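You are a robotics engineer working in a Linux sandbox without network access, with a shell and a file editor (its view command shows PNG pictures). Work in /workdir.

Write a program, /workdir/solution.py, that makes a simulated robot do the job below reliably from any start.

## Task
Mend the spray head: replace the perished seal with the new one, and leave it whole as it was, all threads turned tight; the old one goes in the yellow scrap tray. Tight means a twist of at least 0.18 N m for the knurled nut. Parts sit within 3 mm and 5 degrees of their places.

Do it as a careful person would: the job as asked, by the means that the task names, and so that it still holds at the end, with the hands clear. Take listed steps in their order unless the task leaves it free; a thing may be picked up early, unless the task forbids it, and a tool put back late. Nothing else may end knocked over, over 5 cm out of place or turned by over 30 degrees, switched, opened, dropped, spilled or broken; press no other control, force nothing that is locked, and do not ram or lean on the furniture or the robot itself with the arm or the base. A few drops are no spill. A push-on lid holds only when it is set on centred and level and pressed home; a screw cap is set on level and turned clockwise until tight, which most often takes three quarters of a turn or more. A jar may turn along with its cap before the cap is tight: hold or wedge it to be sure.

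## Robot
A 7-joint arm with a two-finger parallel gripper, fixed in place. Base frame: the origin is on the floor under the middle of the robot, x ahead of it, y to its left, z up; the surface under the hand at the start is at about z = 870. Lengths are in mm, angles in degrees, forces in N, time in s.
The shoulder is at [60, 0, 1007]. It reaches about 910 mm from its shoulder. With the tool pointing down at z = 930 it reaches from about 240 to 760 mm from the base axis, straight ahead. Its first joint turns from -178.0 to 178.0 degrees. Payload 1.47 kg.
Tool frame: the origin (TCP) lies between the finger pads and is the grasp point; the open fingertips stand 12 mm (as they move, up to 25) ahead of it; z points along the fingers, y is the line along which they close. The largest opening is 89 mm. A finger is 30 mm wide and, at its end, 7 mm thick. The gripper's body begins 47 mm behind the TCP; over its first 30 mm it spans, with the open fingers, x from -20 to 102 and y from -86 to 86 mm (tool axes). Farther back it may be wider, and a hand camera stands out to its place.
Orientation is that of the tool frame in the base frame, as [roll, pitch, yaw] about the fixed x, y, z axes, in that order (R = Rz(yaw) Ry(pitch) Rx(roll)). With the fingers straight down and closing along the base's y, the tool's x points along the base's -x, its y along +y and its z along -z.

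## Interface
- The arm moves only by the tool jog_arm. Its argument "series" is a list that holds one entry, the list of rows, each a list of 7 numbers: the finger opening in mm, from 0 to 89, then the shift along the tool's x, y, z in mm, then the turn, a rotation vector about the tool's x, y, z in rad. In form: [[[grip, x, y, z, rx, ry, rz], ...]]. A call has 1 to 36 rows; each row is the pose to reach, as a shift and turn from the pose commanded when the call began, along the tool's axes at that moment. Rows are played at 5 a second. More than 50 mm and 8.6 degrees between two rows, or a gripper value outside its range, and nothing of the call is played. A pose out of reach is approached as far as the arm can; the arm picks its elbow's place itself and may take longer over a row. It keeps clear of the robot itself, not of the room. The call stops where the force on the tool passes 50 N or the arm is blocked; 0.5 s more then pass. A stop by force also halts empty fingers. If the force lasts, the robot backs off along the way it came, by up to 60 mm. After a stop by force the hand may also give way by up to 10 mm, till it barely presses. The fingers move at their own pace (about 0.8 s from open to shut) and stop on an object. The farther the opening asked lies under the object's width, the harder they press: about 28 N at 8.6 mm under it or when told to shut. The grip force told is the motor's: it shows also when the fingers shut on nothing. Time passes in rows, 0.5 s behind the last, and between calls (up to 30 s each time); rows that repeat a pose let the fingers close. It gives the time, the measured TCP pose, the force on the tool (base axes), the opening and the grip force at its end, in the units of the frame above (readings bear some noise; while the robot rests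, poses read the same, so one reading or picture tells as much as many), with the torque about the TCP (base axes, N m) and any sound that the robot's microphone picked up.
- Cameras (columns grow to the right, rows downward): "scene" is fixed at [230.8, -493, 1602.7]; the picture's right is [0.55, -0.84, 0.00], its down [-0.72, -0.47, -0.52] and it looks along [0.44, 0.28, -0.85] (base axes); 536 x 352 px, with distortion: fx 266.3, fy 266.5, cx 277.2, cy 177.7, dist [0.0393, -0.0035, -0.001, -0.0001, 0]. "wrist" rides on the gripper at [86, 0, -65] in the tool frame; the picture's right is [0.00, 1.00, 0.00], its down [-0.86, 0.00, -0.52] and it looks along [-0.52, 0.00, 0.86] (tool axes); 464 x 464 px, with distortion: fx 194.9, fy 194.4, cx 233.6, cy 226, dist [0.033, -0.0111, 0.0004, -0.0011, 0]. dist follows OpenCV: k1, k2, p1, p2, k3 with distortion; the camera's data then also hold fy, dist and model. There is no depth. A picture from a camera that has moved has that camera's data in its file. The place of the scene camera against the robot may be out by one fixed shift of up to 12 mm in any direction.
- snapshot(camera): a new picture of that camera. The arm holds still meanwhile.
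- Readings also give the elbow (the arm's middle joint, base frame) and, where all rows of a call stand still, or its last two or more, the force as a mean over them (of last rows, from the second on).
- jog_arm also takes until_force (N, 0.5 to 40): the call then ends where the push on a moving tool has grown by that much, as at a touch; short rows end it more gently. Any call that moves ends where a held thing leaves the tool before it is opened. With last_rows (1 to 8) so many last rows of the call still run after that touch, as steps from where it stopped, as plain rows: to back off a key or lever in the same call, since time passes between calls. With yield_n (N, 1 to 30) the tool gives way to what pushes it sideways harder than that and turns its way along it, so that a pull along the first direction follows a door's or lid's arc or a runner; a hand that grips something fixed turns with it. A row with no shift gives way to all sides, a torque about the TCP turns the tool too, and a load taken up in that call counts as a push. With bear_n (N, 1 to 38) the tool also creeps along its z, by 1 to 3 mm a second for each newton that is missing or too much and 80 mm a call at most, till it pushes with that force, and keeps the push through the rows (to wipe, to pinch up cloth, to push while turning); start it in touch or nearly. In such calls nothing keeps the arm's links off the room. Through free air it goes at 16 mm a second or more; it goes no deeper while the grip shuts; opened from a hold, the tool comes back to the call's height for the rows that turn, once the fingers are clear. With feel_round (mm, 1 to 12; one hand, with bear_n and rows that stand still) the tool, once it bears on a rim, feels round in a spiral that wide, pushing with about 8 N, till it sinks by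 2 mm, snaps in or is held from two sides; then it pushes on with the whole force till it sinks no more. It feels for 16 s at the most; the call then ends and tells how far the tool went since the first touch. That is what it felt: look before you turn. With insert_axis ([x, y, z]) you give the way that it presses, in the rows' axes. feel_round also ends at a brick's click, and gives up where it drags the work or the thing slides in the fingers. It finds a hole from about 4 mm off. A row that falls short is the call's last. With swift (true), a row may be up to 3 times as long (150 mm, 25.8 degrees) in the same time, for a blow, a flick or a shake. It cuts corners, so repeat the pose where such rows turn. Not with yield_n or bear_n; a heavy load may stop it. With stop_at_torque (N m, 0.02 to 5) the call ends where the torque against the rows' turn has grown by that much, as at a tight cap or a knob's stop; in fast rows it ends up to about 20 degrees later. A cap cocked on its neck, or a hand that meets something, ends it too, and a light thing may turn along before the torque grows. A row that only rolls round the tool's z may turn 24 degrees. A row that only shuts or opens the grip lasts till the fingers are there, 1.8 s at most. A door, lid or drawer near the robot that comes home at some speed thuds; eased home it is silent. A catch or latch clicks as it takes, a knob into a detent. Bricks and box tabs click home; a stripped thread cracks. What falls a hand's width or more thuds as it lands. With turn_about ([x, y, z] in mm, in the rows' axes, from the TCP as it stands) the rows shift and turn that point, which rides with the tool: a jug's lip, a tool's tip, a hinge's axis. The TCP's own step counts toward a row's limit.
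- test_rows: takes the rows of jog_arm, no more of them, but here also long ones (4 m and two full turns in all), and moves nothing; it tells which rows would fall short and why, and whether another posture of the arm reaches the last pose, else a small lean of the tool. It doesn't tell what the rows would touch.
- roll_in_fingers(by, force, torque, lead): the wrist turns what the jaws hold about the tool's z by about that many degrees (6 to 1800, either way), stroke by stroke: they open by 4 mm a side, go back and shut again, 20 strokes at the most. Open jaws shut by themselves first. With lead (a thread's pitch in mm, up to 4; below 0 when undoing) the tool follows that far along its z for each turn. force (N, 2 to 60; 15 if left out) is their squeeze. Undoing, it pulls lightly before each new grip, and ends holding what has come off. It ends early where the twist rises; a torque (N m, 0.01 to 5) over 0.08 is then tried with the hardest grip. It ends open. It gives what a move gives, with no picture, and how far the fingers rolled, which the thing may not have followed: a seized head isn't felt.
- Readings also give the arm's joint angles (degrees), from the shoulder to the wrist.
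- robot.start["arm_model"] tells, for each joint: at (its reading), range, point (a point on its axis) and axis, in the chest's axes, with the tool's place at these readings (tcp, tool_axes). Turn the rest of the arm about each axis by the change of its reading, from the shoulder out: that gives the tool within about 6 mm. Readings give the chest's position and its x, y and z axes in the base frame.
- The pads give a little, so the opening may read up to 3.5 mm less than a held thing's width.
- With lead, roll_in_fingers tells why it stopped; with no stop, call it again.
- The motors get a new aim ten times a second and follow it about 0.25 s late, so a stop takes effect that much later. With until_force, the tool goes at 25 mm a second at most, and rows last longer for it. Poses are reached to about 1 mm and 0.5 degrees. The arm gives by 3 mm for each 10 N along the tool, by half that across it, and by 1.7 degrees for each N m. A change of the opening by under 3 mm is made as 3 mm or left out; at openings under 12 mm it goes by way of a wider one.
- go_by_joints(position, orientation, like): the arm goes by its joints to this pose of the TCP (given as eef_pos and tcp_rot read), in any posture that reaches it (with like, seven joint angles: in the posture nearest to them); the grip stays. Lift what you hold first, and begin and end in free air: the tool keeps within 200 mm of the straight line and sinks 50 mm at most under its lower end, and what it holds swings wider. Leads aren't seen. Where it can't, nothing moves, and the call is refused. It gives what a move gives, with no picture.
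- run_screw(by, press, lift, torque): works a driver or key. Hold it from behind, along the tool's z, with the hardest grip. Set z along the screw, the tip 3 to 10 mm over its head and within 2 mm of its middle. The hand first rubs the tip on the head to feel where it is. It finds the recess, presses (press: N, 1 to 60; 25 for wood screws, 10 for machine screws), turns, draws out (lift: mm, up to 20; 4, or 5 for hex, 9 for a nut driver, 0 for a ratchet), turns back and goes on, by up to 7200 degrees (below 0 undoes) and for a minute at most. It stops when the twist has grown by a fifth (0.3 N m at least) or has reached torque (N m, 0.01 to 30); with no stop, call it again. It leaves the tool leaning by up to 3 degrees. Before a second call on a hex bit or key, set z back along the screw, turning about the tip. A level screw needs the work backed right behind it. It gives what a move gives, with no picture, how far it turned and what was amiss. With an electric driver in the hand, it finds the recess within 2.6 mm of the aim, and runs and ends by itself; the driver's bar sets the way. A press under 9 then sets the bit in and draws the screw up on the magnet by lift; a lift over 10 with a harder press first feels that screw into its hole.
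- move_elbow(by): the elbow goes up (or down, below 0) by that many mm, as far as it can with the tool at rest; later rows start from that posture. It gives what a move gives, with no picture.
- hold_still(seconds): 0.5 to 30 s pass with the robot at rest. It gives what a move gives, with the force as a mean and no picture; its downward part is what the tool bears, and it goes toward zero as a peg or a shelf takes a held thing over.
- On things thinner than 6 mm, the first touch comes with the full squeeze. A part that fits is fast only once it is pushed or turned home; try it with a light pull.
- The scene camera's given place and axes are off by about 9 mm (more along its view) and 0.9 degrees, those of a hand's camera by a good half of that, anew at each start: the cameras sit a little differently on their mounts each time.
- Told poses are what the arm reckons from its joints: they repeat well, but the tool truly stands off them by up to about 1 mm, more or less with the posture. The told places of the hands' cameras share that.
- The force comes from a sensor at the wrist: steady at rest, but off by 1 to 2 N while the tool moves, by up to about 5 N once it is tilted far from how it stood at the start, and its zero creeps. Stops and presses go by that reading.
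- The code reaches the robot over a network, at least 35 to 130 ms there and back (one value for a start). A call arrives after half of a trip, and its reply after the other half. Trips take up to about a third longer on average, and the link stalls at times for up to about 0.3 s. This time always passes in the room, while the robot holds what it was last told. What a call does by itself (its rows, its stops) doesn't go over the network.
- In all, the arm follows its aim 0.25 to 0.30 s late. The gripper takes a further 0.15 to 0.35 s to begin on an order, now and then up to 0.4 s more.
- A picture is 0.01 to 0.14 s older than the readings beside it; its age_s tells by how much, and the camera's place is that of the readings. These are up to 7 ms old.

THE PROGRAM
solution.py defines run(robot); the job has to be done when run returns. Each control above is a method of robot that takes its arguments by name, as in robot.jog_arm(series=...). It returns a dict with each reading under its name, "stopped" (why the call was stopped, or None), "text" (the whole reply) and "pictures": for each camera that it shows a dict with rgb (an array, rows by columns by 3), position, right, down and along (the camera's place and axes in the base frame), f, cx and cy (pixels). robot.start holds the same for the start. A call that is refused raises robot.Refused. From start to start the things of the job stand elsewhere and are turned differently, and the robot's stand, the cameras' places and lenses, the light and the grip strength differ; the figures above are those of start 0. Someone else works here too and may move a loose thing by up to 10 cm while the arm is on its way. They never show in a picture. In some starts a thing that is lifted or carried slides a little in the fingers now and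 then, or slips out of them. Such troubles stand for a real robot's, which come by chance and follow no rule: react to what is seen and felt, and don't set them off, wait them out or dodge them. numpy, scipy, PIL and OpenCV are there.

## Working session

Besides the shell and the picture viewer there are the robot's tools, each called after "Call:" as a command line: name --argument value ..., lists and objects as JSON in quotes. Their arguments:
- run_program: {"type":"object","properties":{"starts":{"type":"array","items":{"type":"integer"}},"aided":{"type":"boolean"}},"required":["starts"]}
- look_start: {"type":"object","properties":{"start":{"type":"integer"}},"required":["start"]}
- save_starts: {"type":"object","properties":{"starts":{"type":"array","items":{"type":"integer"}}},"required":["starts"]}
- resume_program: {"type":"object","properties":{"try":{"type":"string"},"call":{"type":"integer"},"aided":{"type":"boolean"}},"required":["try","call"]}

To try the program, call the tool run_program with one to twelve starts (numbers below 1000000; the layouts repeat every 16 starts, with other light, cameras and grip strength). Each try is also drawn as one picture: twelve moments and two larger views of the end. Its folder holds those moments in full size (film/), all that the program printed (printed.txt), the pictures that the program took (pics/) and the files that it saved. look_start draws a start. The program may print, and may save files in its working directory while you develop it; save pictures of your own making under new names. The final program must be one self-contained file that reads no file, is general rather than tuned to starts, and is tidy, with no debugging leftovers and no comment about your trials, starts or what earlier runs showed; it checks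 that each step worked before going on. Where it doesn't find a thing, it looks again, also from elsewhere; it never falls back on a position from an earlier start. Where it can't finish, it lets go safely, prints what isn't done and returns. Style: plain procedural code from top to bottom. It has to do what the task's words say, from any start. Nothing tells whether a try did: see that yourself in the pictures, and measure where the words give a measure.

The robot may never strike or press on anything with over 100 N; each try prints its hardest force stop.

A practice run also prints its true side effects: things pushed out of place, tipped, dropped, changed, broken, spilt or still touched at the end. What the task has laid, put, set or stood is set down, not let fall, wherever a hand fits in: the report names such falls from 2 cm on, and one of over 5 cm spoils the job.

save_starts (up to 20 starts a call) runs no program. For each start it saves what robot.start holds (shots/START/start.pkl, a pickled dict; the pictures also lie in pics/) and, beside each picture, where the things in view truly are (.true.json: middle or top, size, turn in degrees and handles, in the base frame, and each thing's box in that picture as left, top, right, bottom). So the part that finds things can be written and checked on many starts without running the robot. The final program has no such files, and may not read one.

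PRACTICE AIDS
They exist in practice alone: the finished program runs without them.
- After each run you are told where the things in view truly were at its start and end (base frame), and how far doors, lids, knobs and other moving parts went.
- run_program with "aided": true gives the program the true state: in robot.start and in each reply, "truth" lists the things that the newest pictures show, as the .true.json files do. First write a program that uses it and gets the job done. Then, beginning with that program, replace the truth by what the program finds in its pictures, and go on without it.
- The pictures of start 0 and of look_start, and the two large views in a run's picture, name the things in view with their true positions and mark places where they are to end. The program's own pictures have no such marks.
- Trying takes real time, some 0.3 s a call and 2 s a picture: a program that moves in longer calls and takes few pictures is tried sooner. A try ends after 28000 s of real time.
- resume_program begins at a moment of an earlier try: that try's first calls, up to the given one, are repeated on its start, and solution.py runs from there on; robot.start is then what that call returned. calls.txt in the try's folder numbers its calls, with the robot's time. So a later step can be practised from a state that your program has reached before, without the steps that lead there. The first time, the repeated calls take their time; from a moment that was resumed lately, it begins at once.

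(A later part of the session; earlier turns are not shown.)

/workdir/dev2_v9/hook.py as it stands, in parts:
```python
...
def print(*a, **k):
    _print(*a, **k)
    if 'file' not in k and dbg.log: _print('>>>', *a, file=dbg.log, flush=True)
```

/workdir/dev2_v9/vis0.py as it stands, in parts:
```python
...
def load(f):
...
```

View /workdir/runs/054_start707205/film.png

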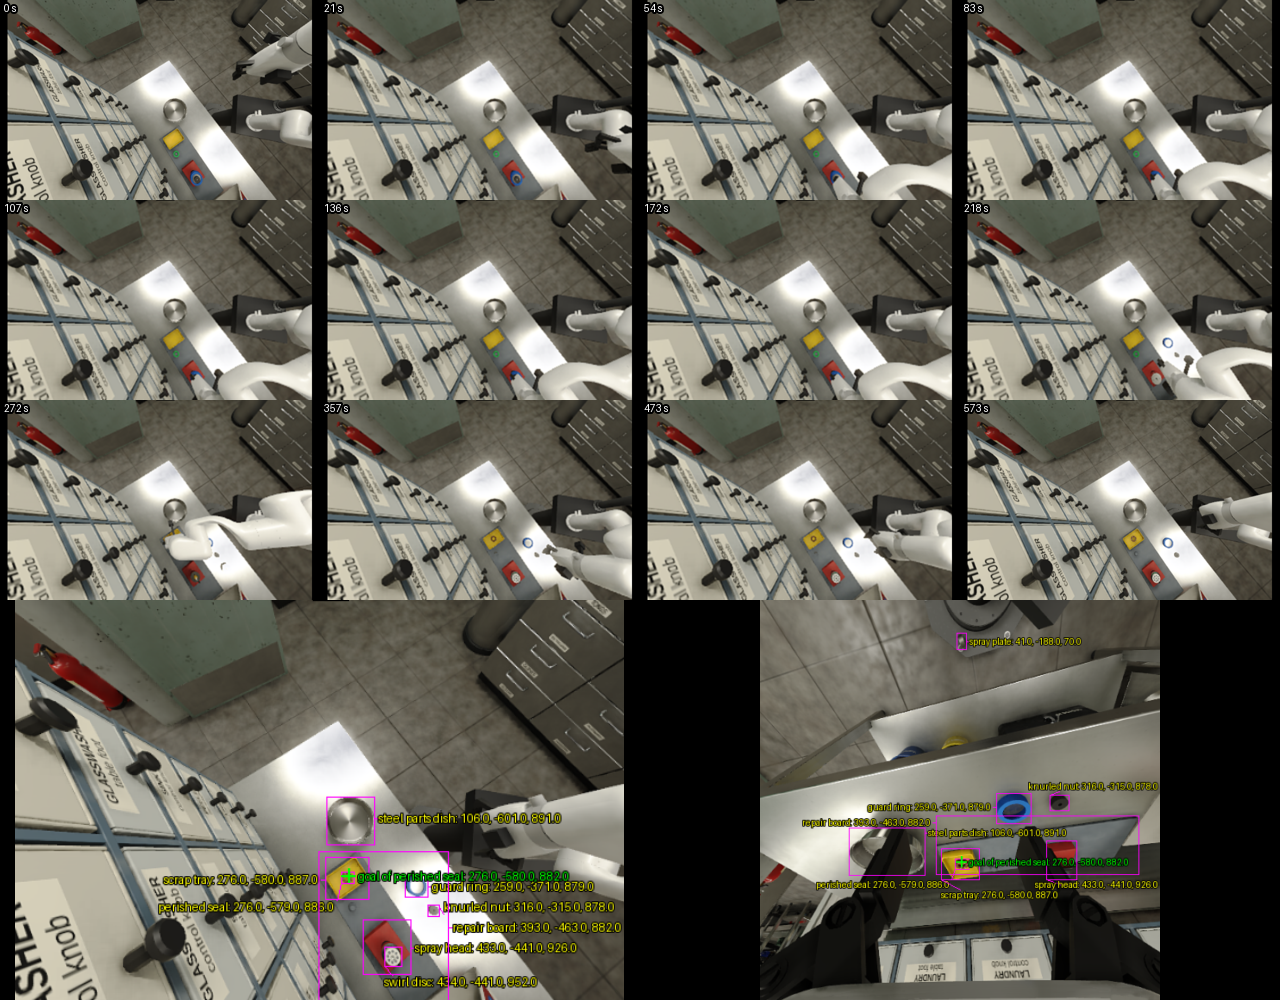

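```bash
cd /workdir; sed -n 180,216p runs/054_start707205/calls.txt; python3 - <<'E'
import cv2,numpy as np,json,glob,os
d='/workdir/runs/054_start707205/pics/'
fs=[f for f in sorted(glob.glob(d+'*_wrist.png')) if 184<int(os.path.basename(f)[:3])<238]
ims=[]
for f in fs[:12]:
    im=cv2.imread(f); cv2.putText(im,os.path.basename(f)[:3],(5,20),0,0.7,(0,255,255),2); ims.append(cv2.resize(im,(400,400)))
    j=json.load(open(f[:-4]+'.json')); print(os.path.basename(f), np.round(j['position']), np.round(j['along'],2))
while len(ims)%4: ims.append(np.zeros_like(ims[0]))
cv2.imwrite('/tmp/m1.png',np.vstack([np.hstack(ims[i:i+4]) for i in range(0,len(ims),4)]))
E
sed -n '/^def park_spot/,/^def [a-z_]*(/p' solution.py | head -60; grep -n '^def ' solution.py | sed -n '60,140p'
```

```text
180 314.4 s jog_arm
181 315.3 s jog_arm
182 317.9 s jog_arm
183 319.5 s jog_arm
184 321.2 s jog_arm
185 322.4 s jog_arm
186 323.6 s jog_arm
187 323.6 s snapshot
188 325.2 s jog_arm
189 326.9 s jog_arm
190 327.0 s snapshot
191 329.3 s jog_arm
192 331.3 s jog_arm
193 333.5 s jog_arm
194 335.2 s jog_arm
195 336.8 s jog_arm
196 336.8 s snapshot
197 351.8 s jog_arm
198 351.8 s snapshot
199 353.1 s jog_arm
200 353.1 s snapshot
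201 357.3 s jog_arm
202 357.3 s snapshot
203 358.6 s jog_arm
204 358.6 s snapshot
205 362.7 s jog_arm
206 362.7 s snapshot
207 364.0 s jog_arm
208 364.1 s snapshot
209 369.1 s jog_arm
210 369.2 s snapshot
211 371.2 s jog_arm
212 371.3 s snapshot
213 375.4 s jog_arm
214 375.5 s snapshot
215 387.3 s jog_arm
216 387.3 s snapshot
185_wrist.png [ 199. -615. 1000.] [ 0.47  0.21 -0.86]
187_wrist.png [ 271. -562.  997.] [ 0.52  0.07 -0.85]
195_wrist.png [ 366. -391. 1071.] [ 0.41 -0.3  -0.86]
203_wrist.png [ 365. -392. 1070.] [ 0.42 -0.3  -0.85]
207_wrist.png [ 131. -377.  992.] [ 0.35 -0.38 -0.86]
214_wrist.png [ 366. -391. 1070.] [ 0.42 -0.31 -0.86]
223_wrist.png [ 365. -390. 1071.] [ 0.42 -0.3  -0.86]
226_wrist.png [ 297. -222.  995.] [ 0.47 -0.22 -0.86]
233_wrist.png [ 305. -295. 1083.] [ 0.53 -0.34 -0.78]
235_wrist.png [ 222. -255. 1084.] [ 0.49 -0.4  -0.77]
237_wrist.png [ 172. -303. 1083.] [ 0.39 -0.5  -0.78]
746:def map_bench(views):
765:def over_head(stance, gap, clear=16):
771:def pick_side():
782:def touch_nut():
799:def calibrate():
836:def see_head(view):
847:def view_from(point):
863:def vantage_points(near):
874:def find_head():
883:def find_tray():
891:def see_part(view, name, near, reach):
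898:def search(views, shape, near, reach, feet):
912:def likely_places(view, name, shapes):
927:def inspect(name, shapes, near):
954:def note_found(name, middle, axis, shape):
972:def find_part(name):
992:def grip_of(name):
1007:def grip_place(name, top, stance, grip):
1023:def headroom(name, top, on_head):
1030:def task_at(name, top, grip, on_head):
1039:def held_top():
1044:def carry_place(top):
1049:def missed(name, how):
1057:def pick(name, target):
1085:def take(name, grip):
1107:def pull_up(height):
1117:def close_on(name, top, grip):
1131:def let_go(gap=None):
1138:def see_held(view):
1149:def lower_onto(top, slack=4):
1158:def free_spot(name, grip, lean=0):
1177:def clutter(point):
1190:def at_spot(name, grip):
1194:def at_tray(name, grip):
1199:def at_head(name, grip):
1203:def carry(task, top, on_head):
1211:def park():
1230:def scrap():
1254:def find_way_in(name):
1278:def fit():
1309:def slide_home(name):
1319:def swing_heading(name, top, least):
1331:def turn_over(name, heading):
1357:def set_right(name):
1375:def arrived(name, deliver):
1383:def shift(name, target, deliver):
1405:def nut_place(stance, press=0.0):
1410:def swing(gap, heading, press, pace):
1418:def reach_nut():
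1437:def leave_nut():
1442:def regrip(heading):
1451:def unscrew():
1468:def screw_down():
1492:def persist(step):
1501:def withdraw():
1521:def begin(robot):
1538:def run(robot):
```

View /tmp/m1.png

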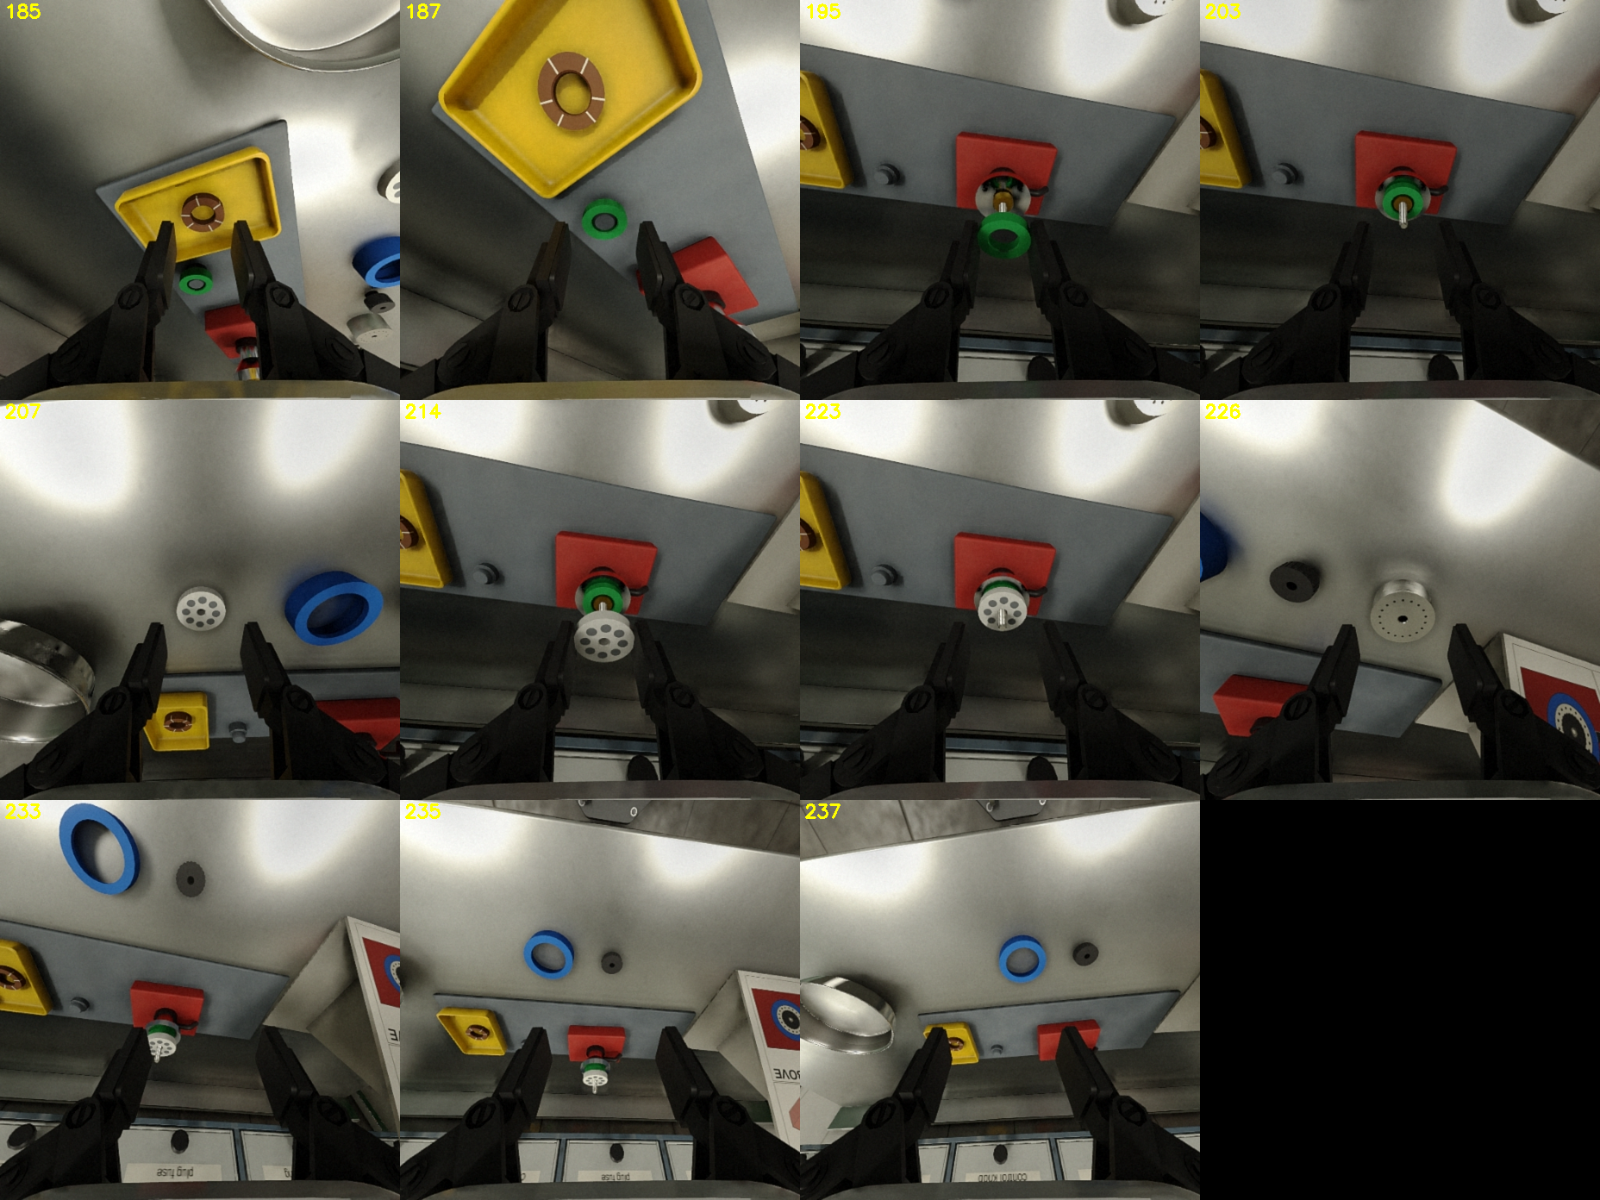

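```bash
cd /workdir; cat > /tmp/mont.py <<'E'
import cv2,numpy as np,json,glob,os,sys
def mont(run,out,lo,n=30,size=260,cols=6):
    d=f'/workdir/runs/{run}/pics/'
    fs=[f for f in sorted(glob.glob(d+'*_wrist.png'))][lo:]
    print(run,len(fs))
    ims=[]
    for f in fs[:n]:
        im=cv2.imread(f)[40:400,52:412].copy(); cv2.putText(im,os.path.basename(f)[:3],(5,25),0,0.9,(0,255,255),2); ims.append(cv2.resize(im,(size,size)))
    while len(ims)%cols: ims.append(np.zeros_like(ims[0]))
    cv2.imwrite(out,np.vstack([np.hstack(ims[i:i+cols]) for i in range(0,len(ims),cols)]))
if __name__=='__main__': mont(sys.argv[1],sys.argv[2],int(sys.argv[3]),int(sys.argv[4]))
E
for s in 554414 141600 919207 482412; do ls runs/054_start$s/pics/*_wrist.png | wc -l; done
python3 /tmp/mont.py 054_start554414 /tmp/a.png 24 36; python3 /tmp/mont.py 054_start482412 /tmp/b.png 18 30;python3 /tmp/mont.py 054_start919207 /tmp/c.png 24 36
```

```text
42
51
45
42
054_start554414 18
054_start482412 24
054_start919207 21
```

View /tmp/a.png

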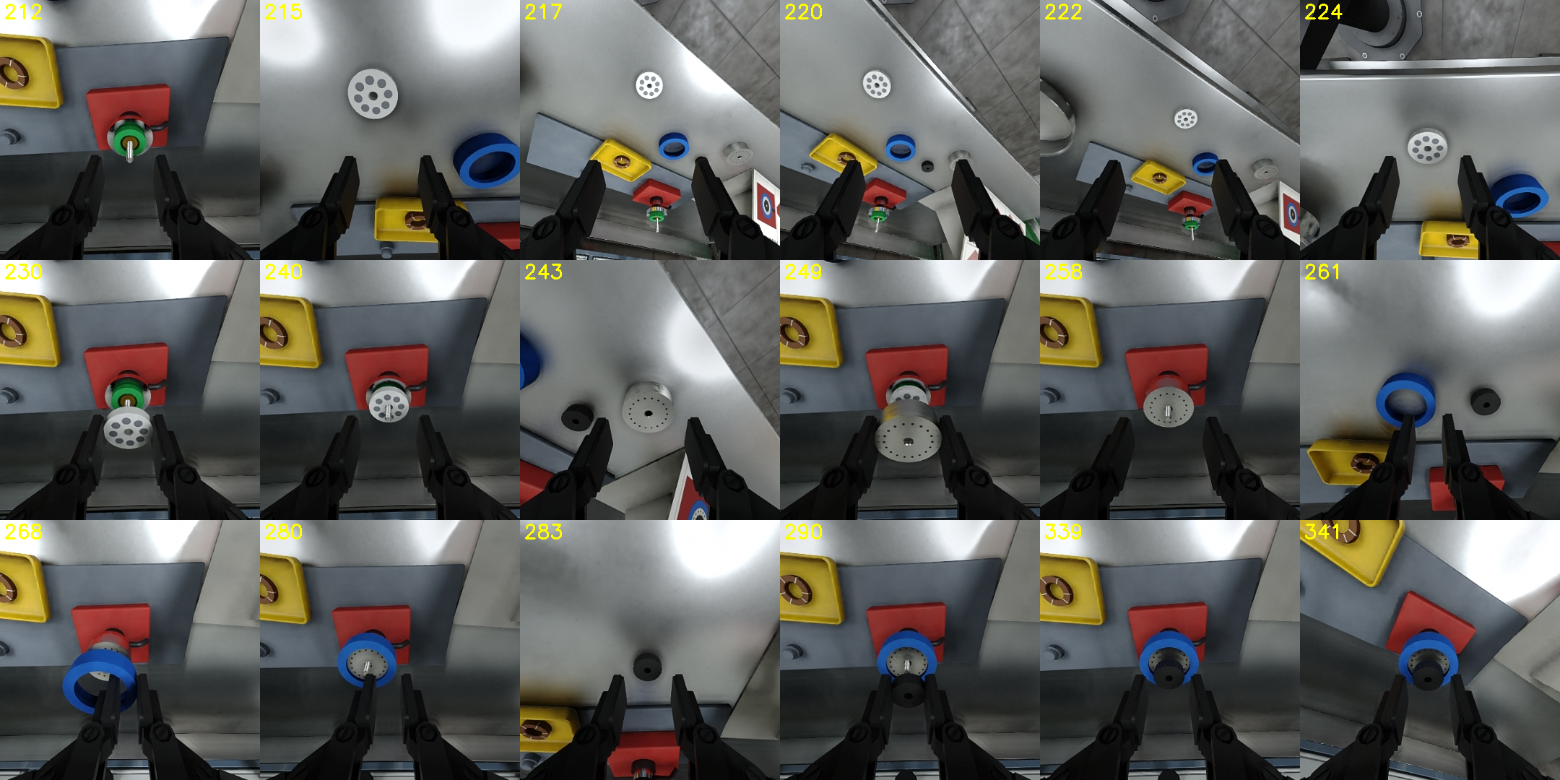

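View /tmp/b.png

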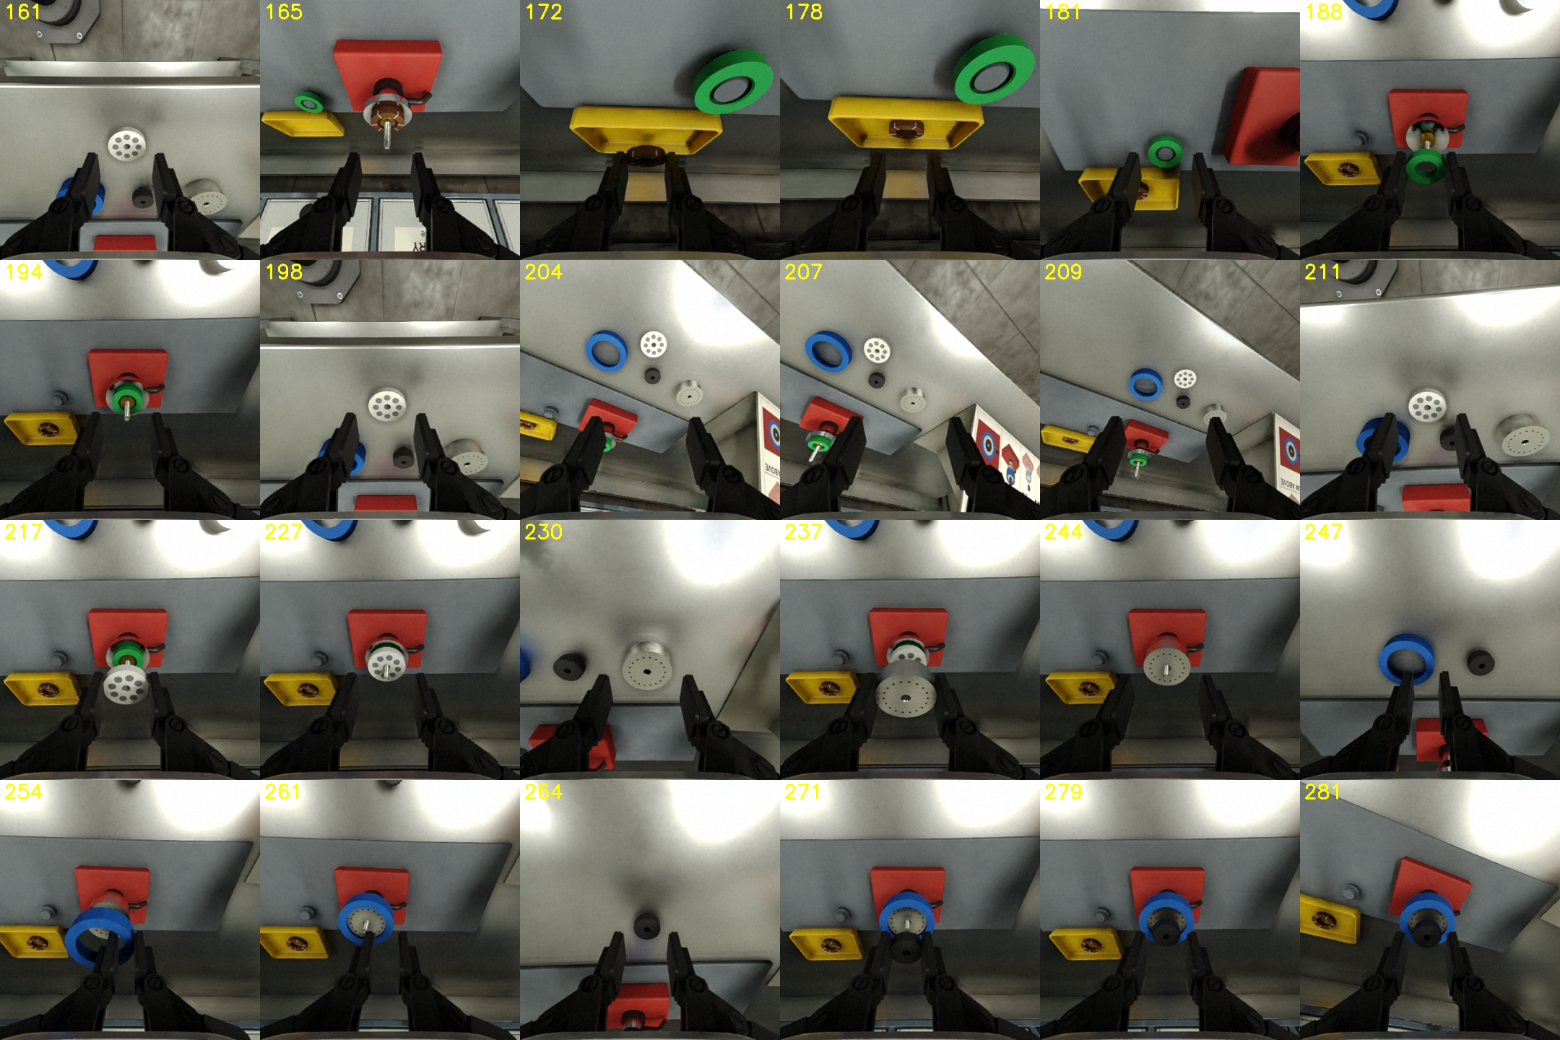

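View /tmp/c.png

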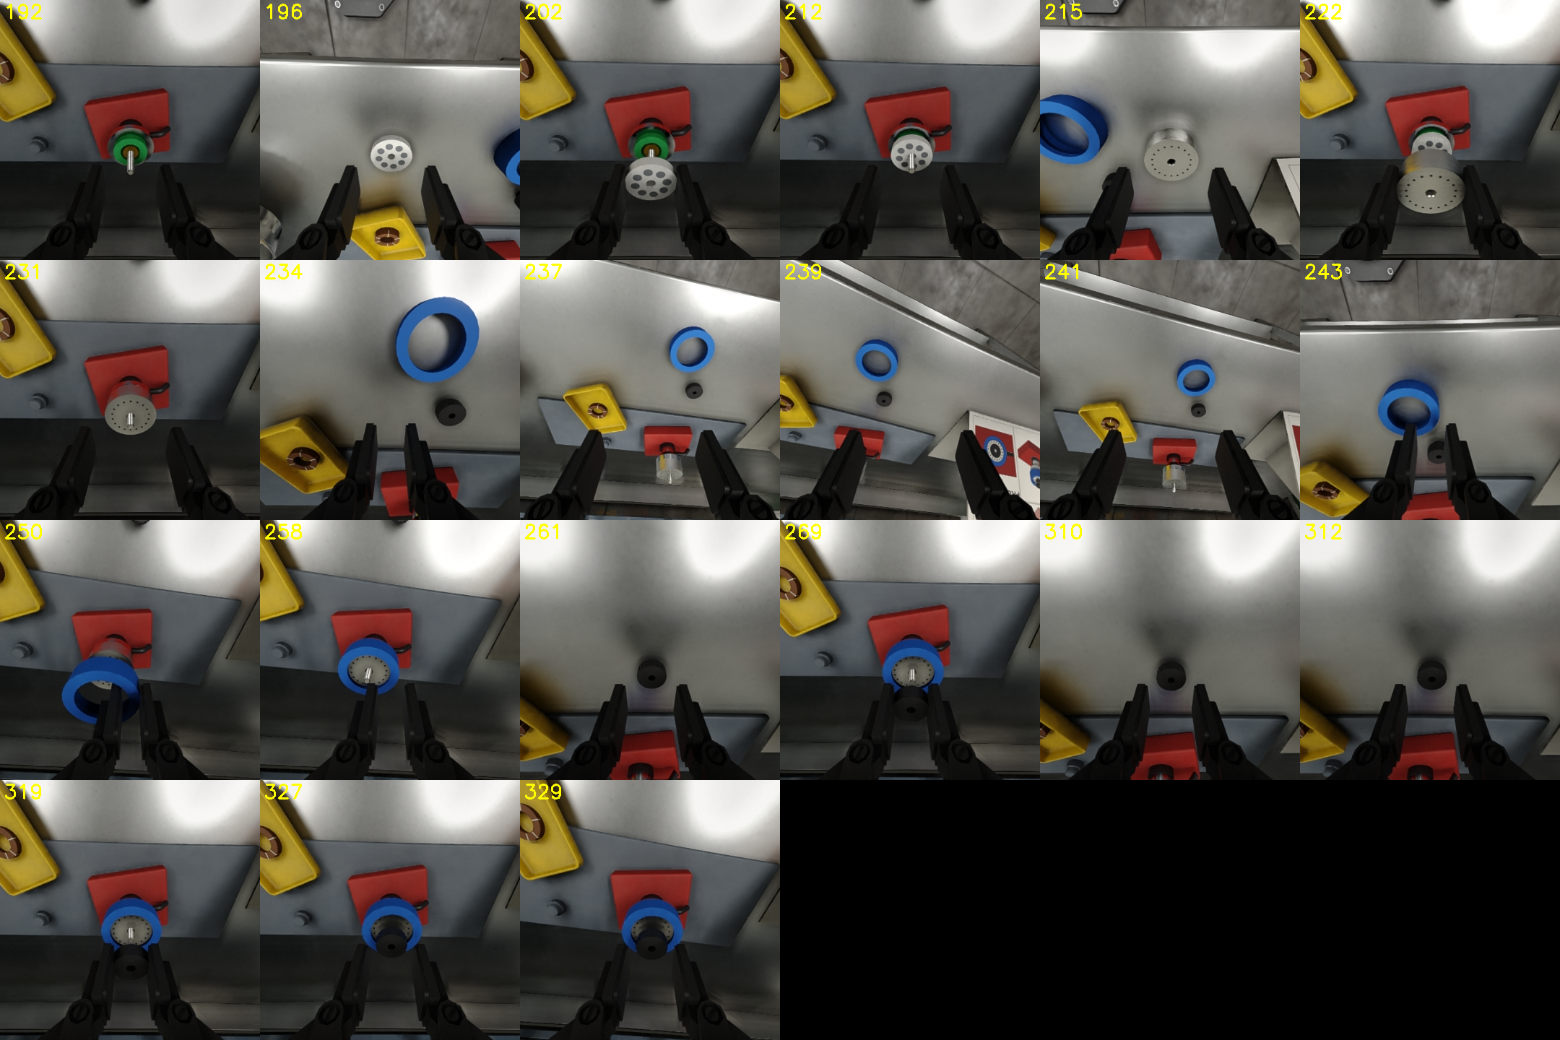

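```bash
cd /workdir; python3 /tmp/mont.py 054_start141600 /tmp/a.png 21 30; python3 - <<'E'
import cv2,numpy as np,glob,os
rows=[]
for s in [665615,229602,998409,220811,363615,585603,604813]:
    fs=sorted(glob.glob(f'/workdir/runs/054_start{s}/pics/*_wrist.png'))
    ims=[]
    for k in (-14,-11,-8,-5,-2,-1):
        im=cv2.imread(fs[k])[110:350,112:352].copy(); cv2.putText(im,f'{s} {os.path.basename(fs[k])[:3]}',(3,16),0,0.55,(0,255,255),2); ims.append(cv2.resize(im,(200,200)))
    rows.append(np.hstack(ims))
cv2.imwrite('/tmp/b.png',np.vstack(rows))
E
sed -n '/^def screw_down/,$p' solution.py
```

```text
054_start141600 30
def screw_down():
    """Runs the nut down its thread, the last part in short steps, until it is tight."""
    low, high = reach_nut()
    regrip(high)
    while S.reading['wrist_torque'][2] < TIGHT:
        if S.undone < -4:
            leave_nut()
            raise GiveUp('the nut does not get tight')
        if S.stance[0] - low < 2:
            regrip(high)
        heading = S.stance[0]
        if S.undone > (heading - low) / 360 + 0.1:
            jog(swing(S.gap, low, 1.2, 23), stop_at_torque=TIGHT)
        else:
            jog(swing(S.gap, max(heading - 8, low), 2, 8))
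        S.stance[0] = stance_now()[0]
        S.undone -= (heading - S.stance[0]) / 360
    leave_nut()
    if touch_nut() > S.table + NUT_TOP + 1.5:
        raise GiveUp('the nut is tight but stands too high')


# ---------------------------------------------------------------- the job

def persist(step):
    for _ in range(5):
        try:
            return step()
        except Retry as trouble:
            print(f'{trouble}; trying again')
    raise GiveUp(f'{step.__name__} kept failing')


def withdraw():
    """Sets down whatever is held and takes the hand away from the work."""
    troubles = (Retry, GiveUp, S.robot.Refused)
    with suppress(*troubles):
        if S.held:
            park()
    with suppress(*troubles):
        if S.held:
            glide(at_height(S.place, S.table + fingertip(S.gap)), pace=2, until_force=3)
    with suppress(*troubles):
        if S.held:
            let_go()
        elif gripping():
            set_gap(36)
    with suppress(*troubles):
        glide(at_height(S.place, max(S.place[2], S.table + NUT_TOP + 45)), pace=5, until_force=8)
    with suppress(*troubles):
        glide(at_height(S.place + 110 * S.out, max(S.place[2], S.table + 190)))


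def begin(robot):
    """Sets up what is known before anything has been seen."""
    vars(S).clear()
    S.robot, S.reading = robot, robot.start
    S.place, S.axes = measured()                # the pose that the arm was last told
    S.stance, S.gap = stance_now(), 89
    S.side = 1 if robot.start['joint angles'][6] > 0 else -1    # which way the wrist is wound
    S.mount, S.calibrated = np.zeros(6), False  # the camera's shift and turn on its mount
    S.table, S.out = TABLE, compass(180)        # out: the direction in which the cabinet faces
    S.solids, S.clutter = {}, {}                # obstacles, and how bare the spots of the bench look
    S.tops, S.held = {}, None                   # the middle of each part's top, and the part in the fingers
    S.lost, S.fallen = set(), {}                # parts to be looked for, and parts to be set right
    S.shunned = []                              # places where a part was not to be had or put
    S.stack = {'old seal', *COVERS}             # the parts that sit on the head
    S.undone = 0.0                              # turns by which the nut is undone


def run(robot):
    begin(robot)
    to_do = ['scrap the old seal', *(f'fit the {name}' for name in ('new seal', *COVERS)), 'tighten the nut']
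    try:
        persist(survey)
        persist(pick_side)
        persist(calibrate)
        persist(unscrew)
        for name in reversed(COVERS):
            shift(name, at_spot, park)
        shift('old seal', at_tray, scrap)
        to_do.pop(0)
        for name in ('new seal', *COVERS):
            shift(name, at_head, fit)
            to_do.pop(0)
        persist(screw_down)
        print('The spray head is mended.')
    except (GiveUp, Retry, robot.Refused) as trouble:
        print(f'Stopped: {trouble}. Not done: {", ".join(to_do)}.')
    withdraw()
```

View /tmp/a.png

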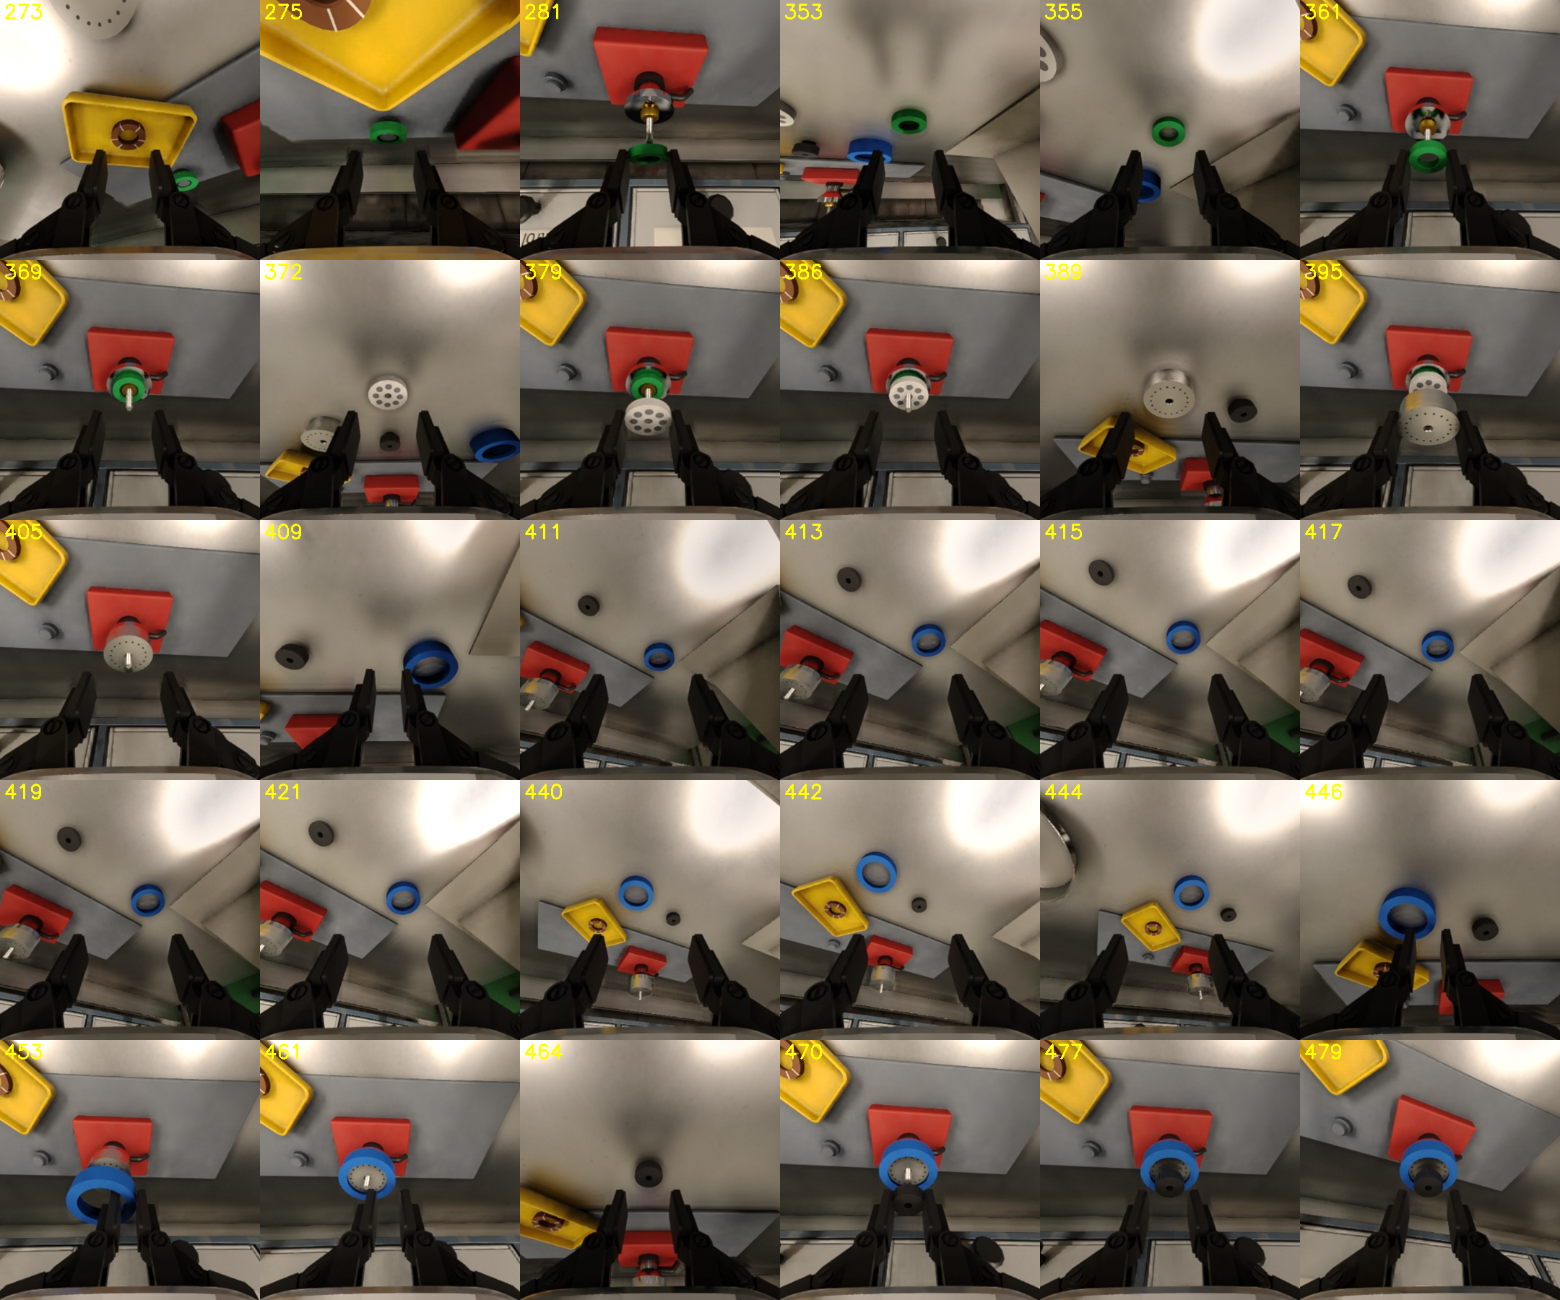

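View /tmp/b.png

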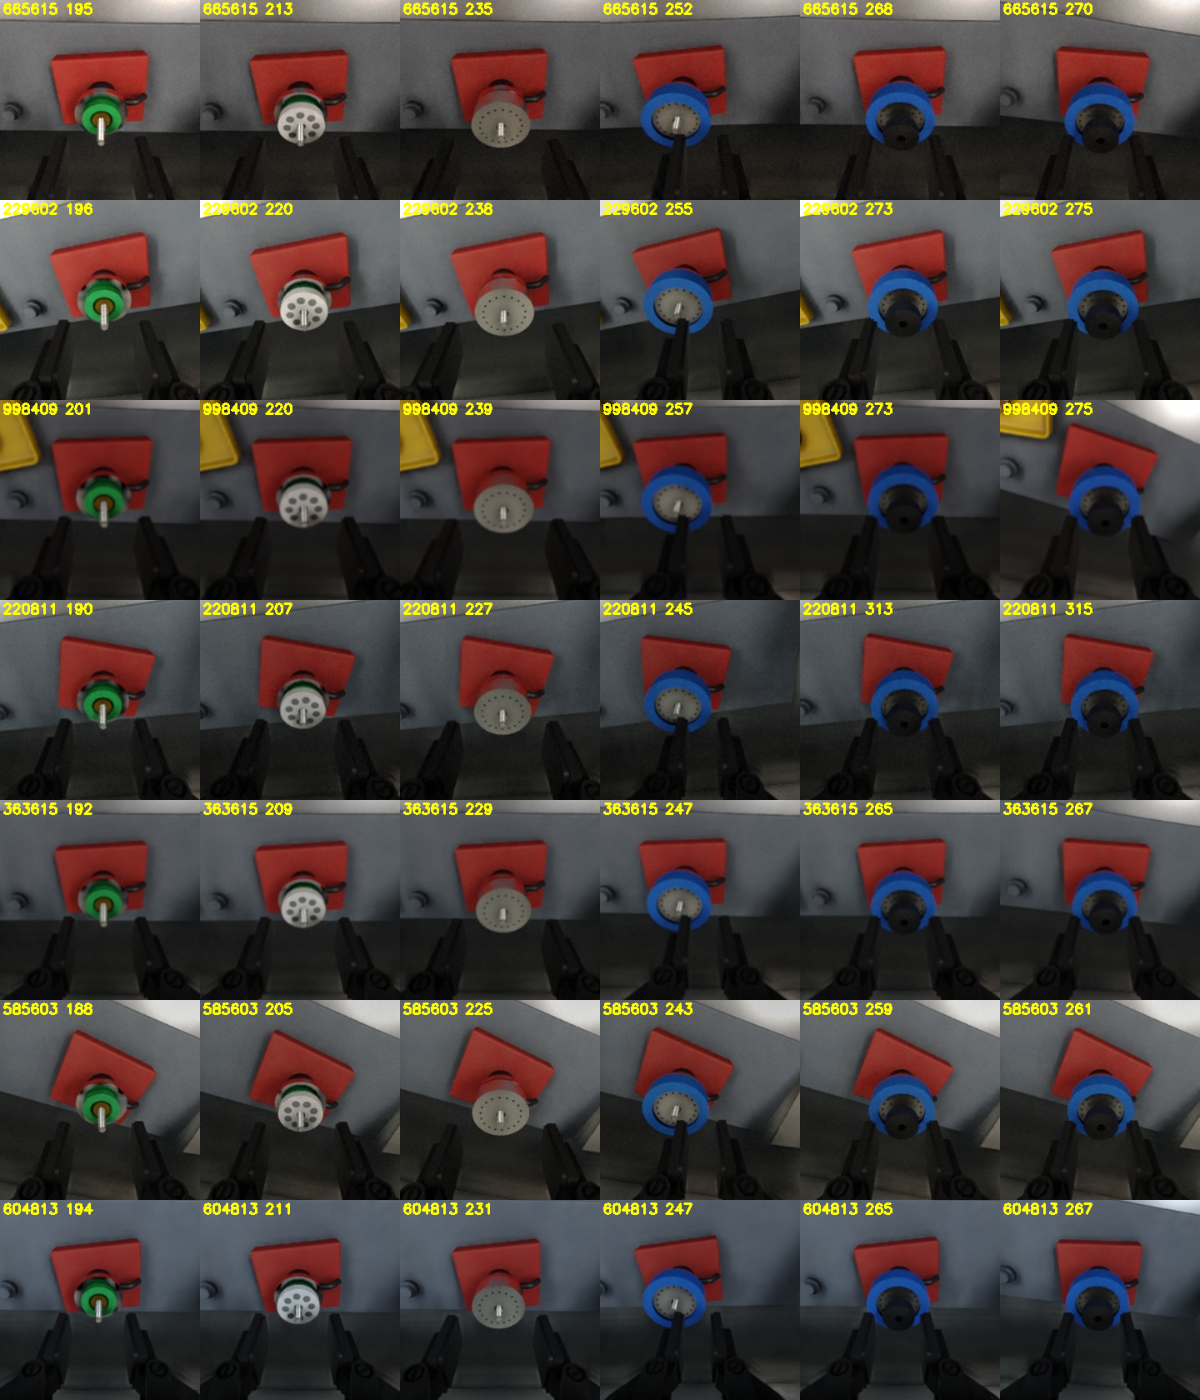

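```bash
cd /workdir; cmp solution.py final_v4.py && cmp solution.py runs/054_start604813/solution.py && echo same; grep -n '^TIGHT' solution.py; grep -n 'open(\|truth\|imwrite\|pickle' solution.py
```

```text
same
27:TIGHT = 0.30        # N m
```

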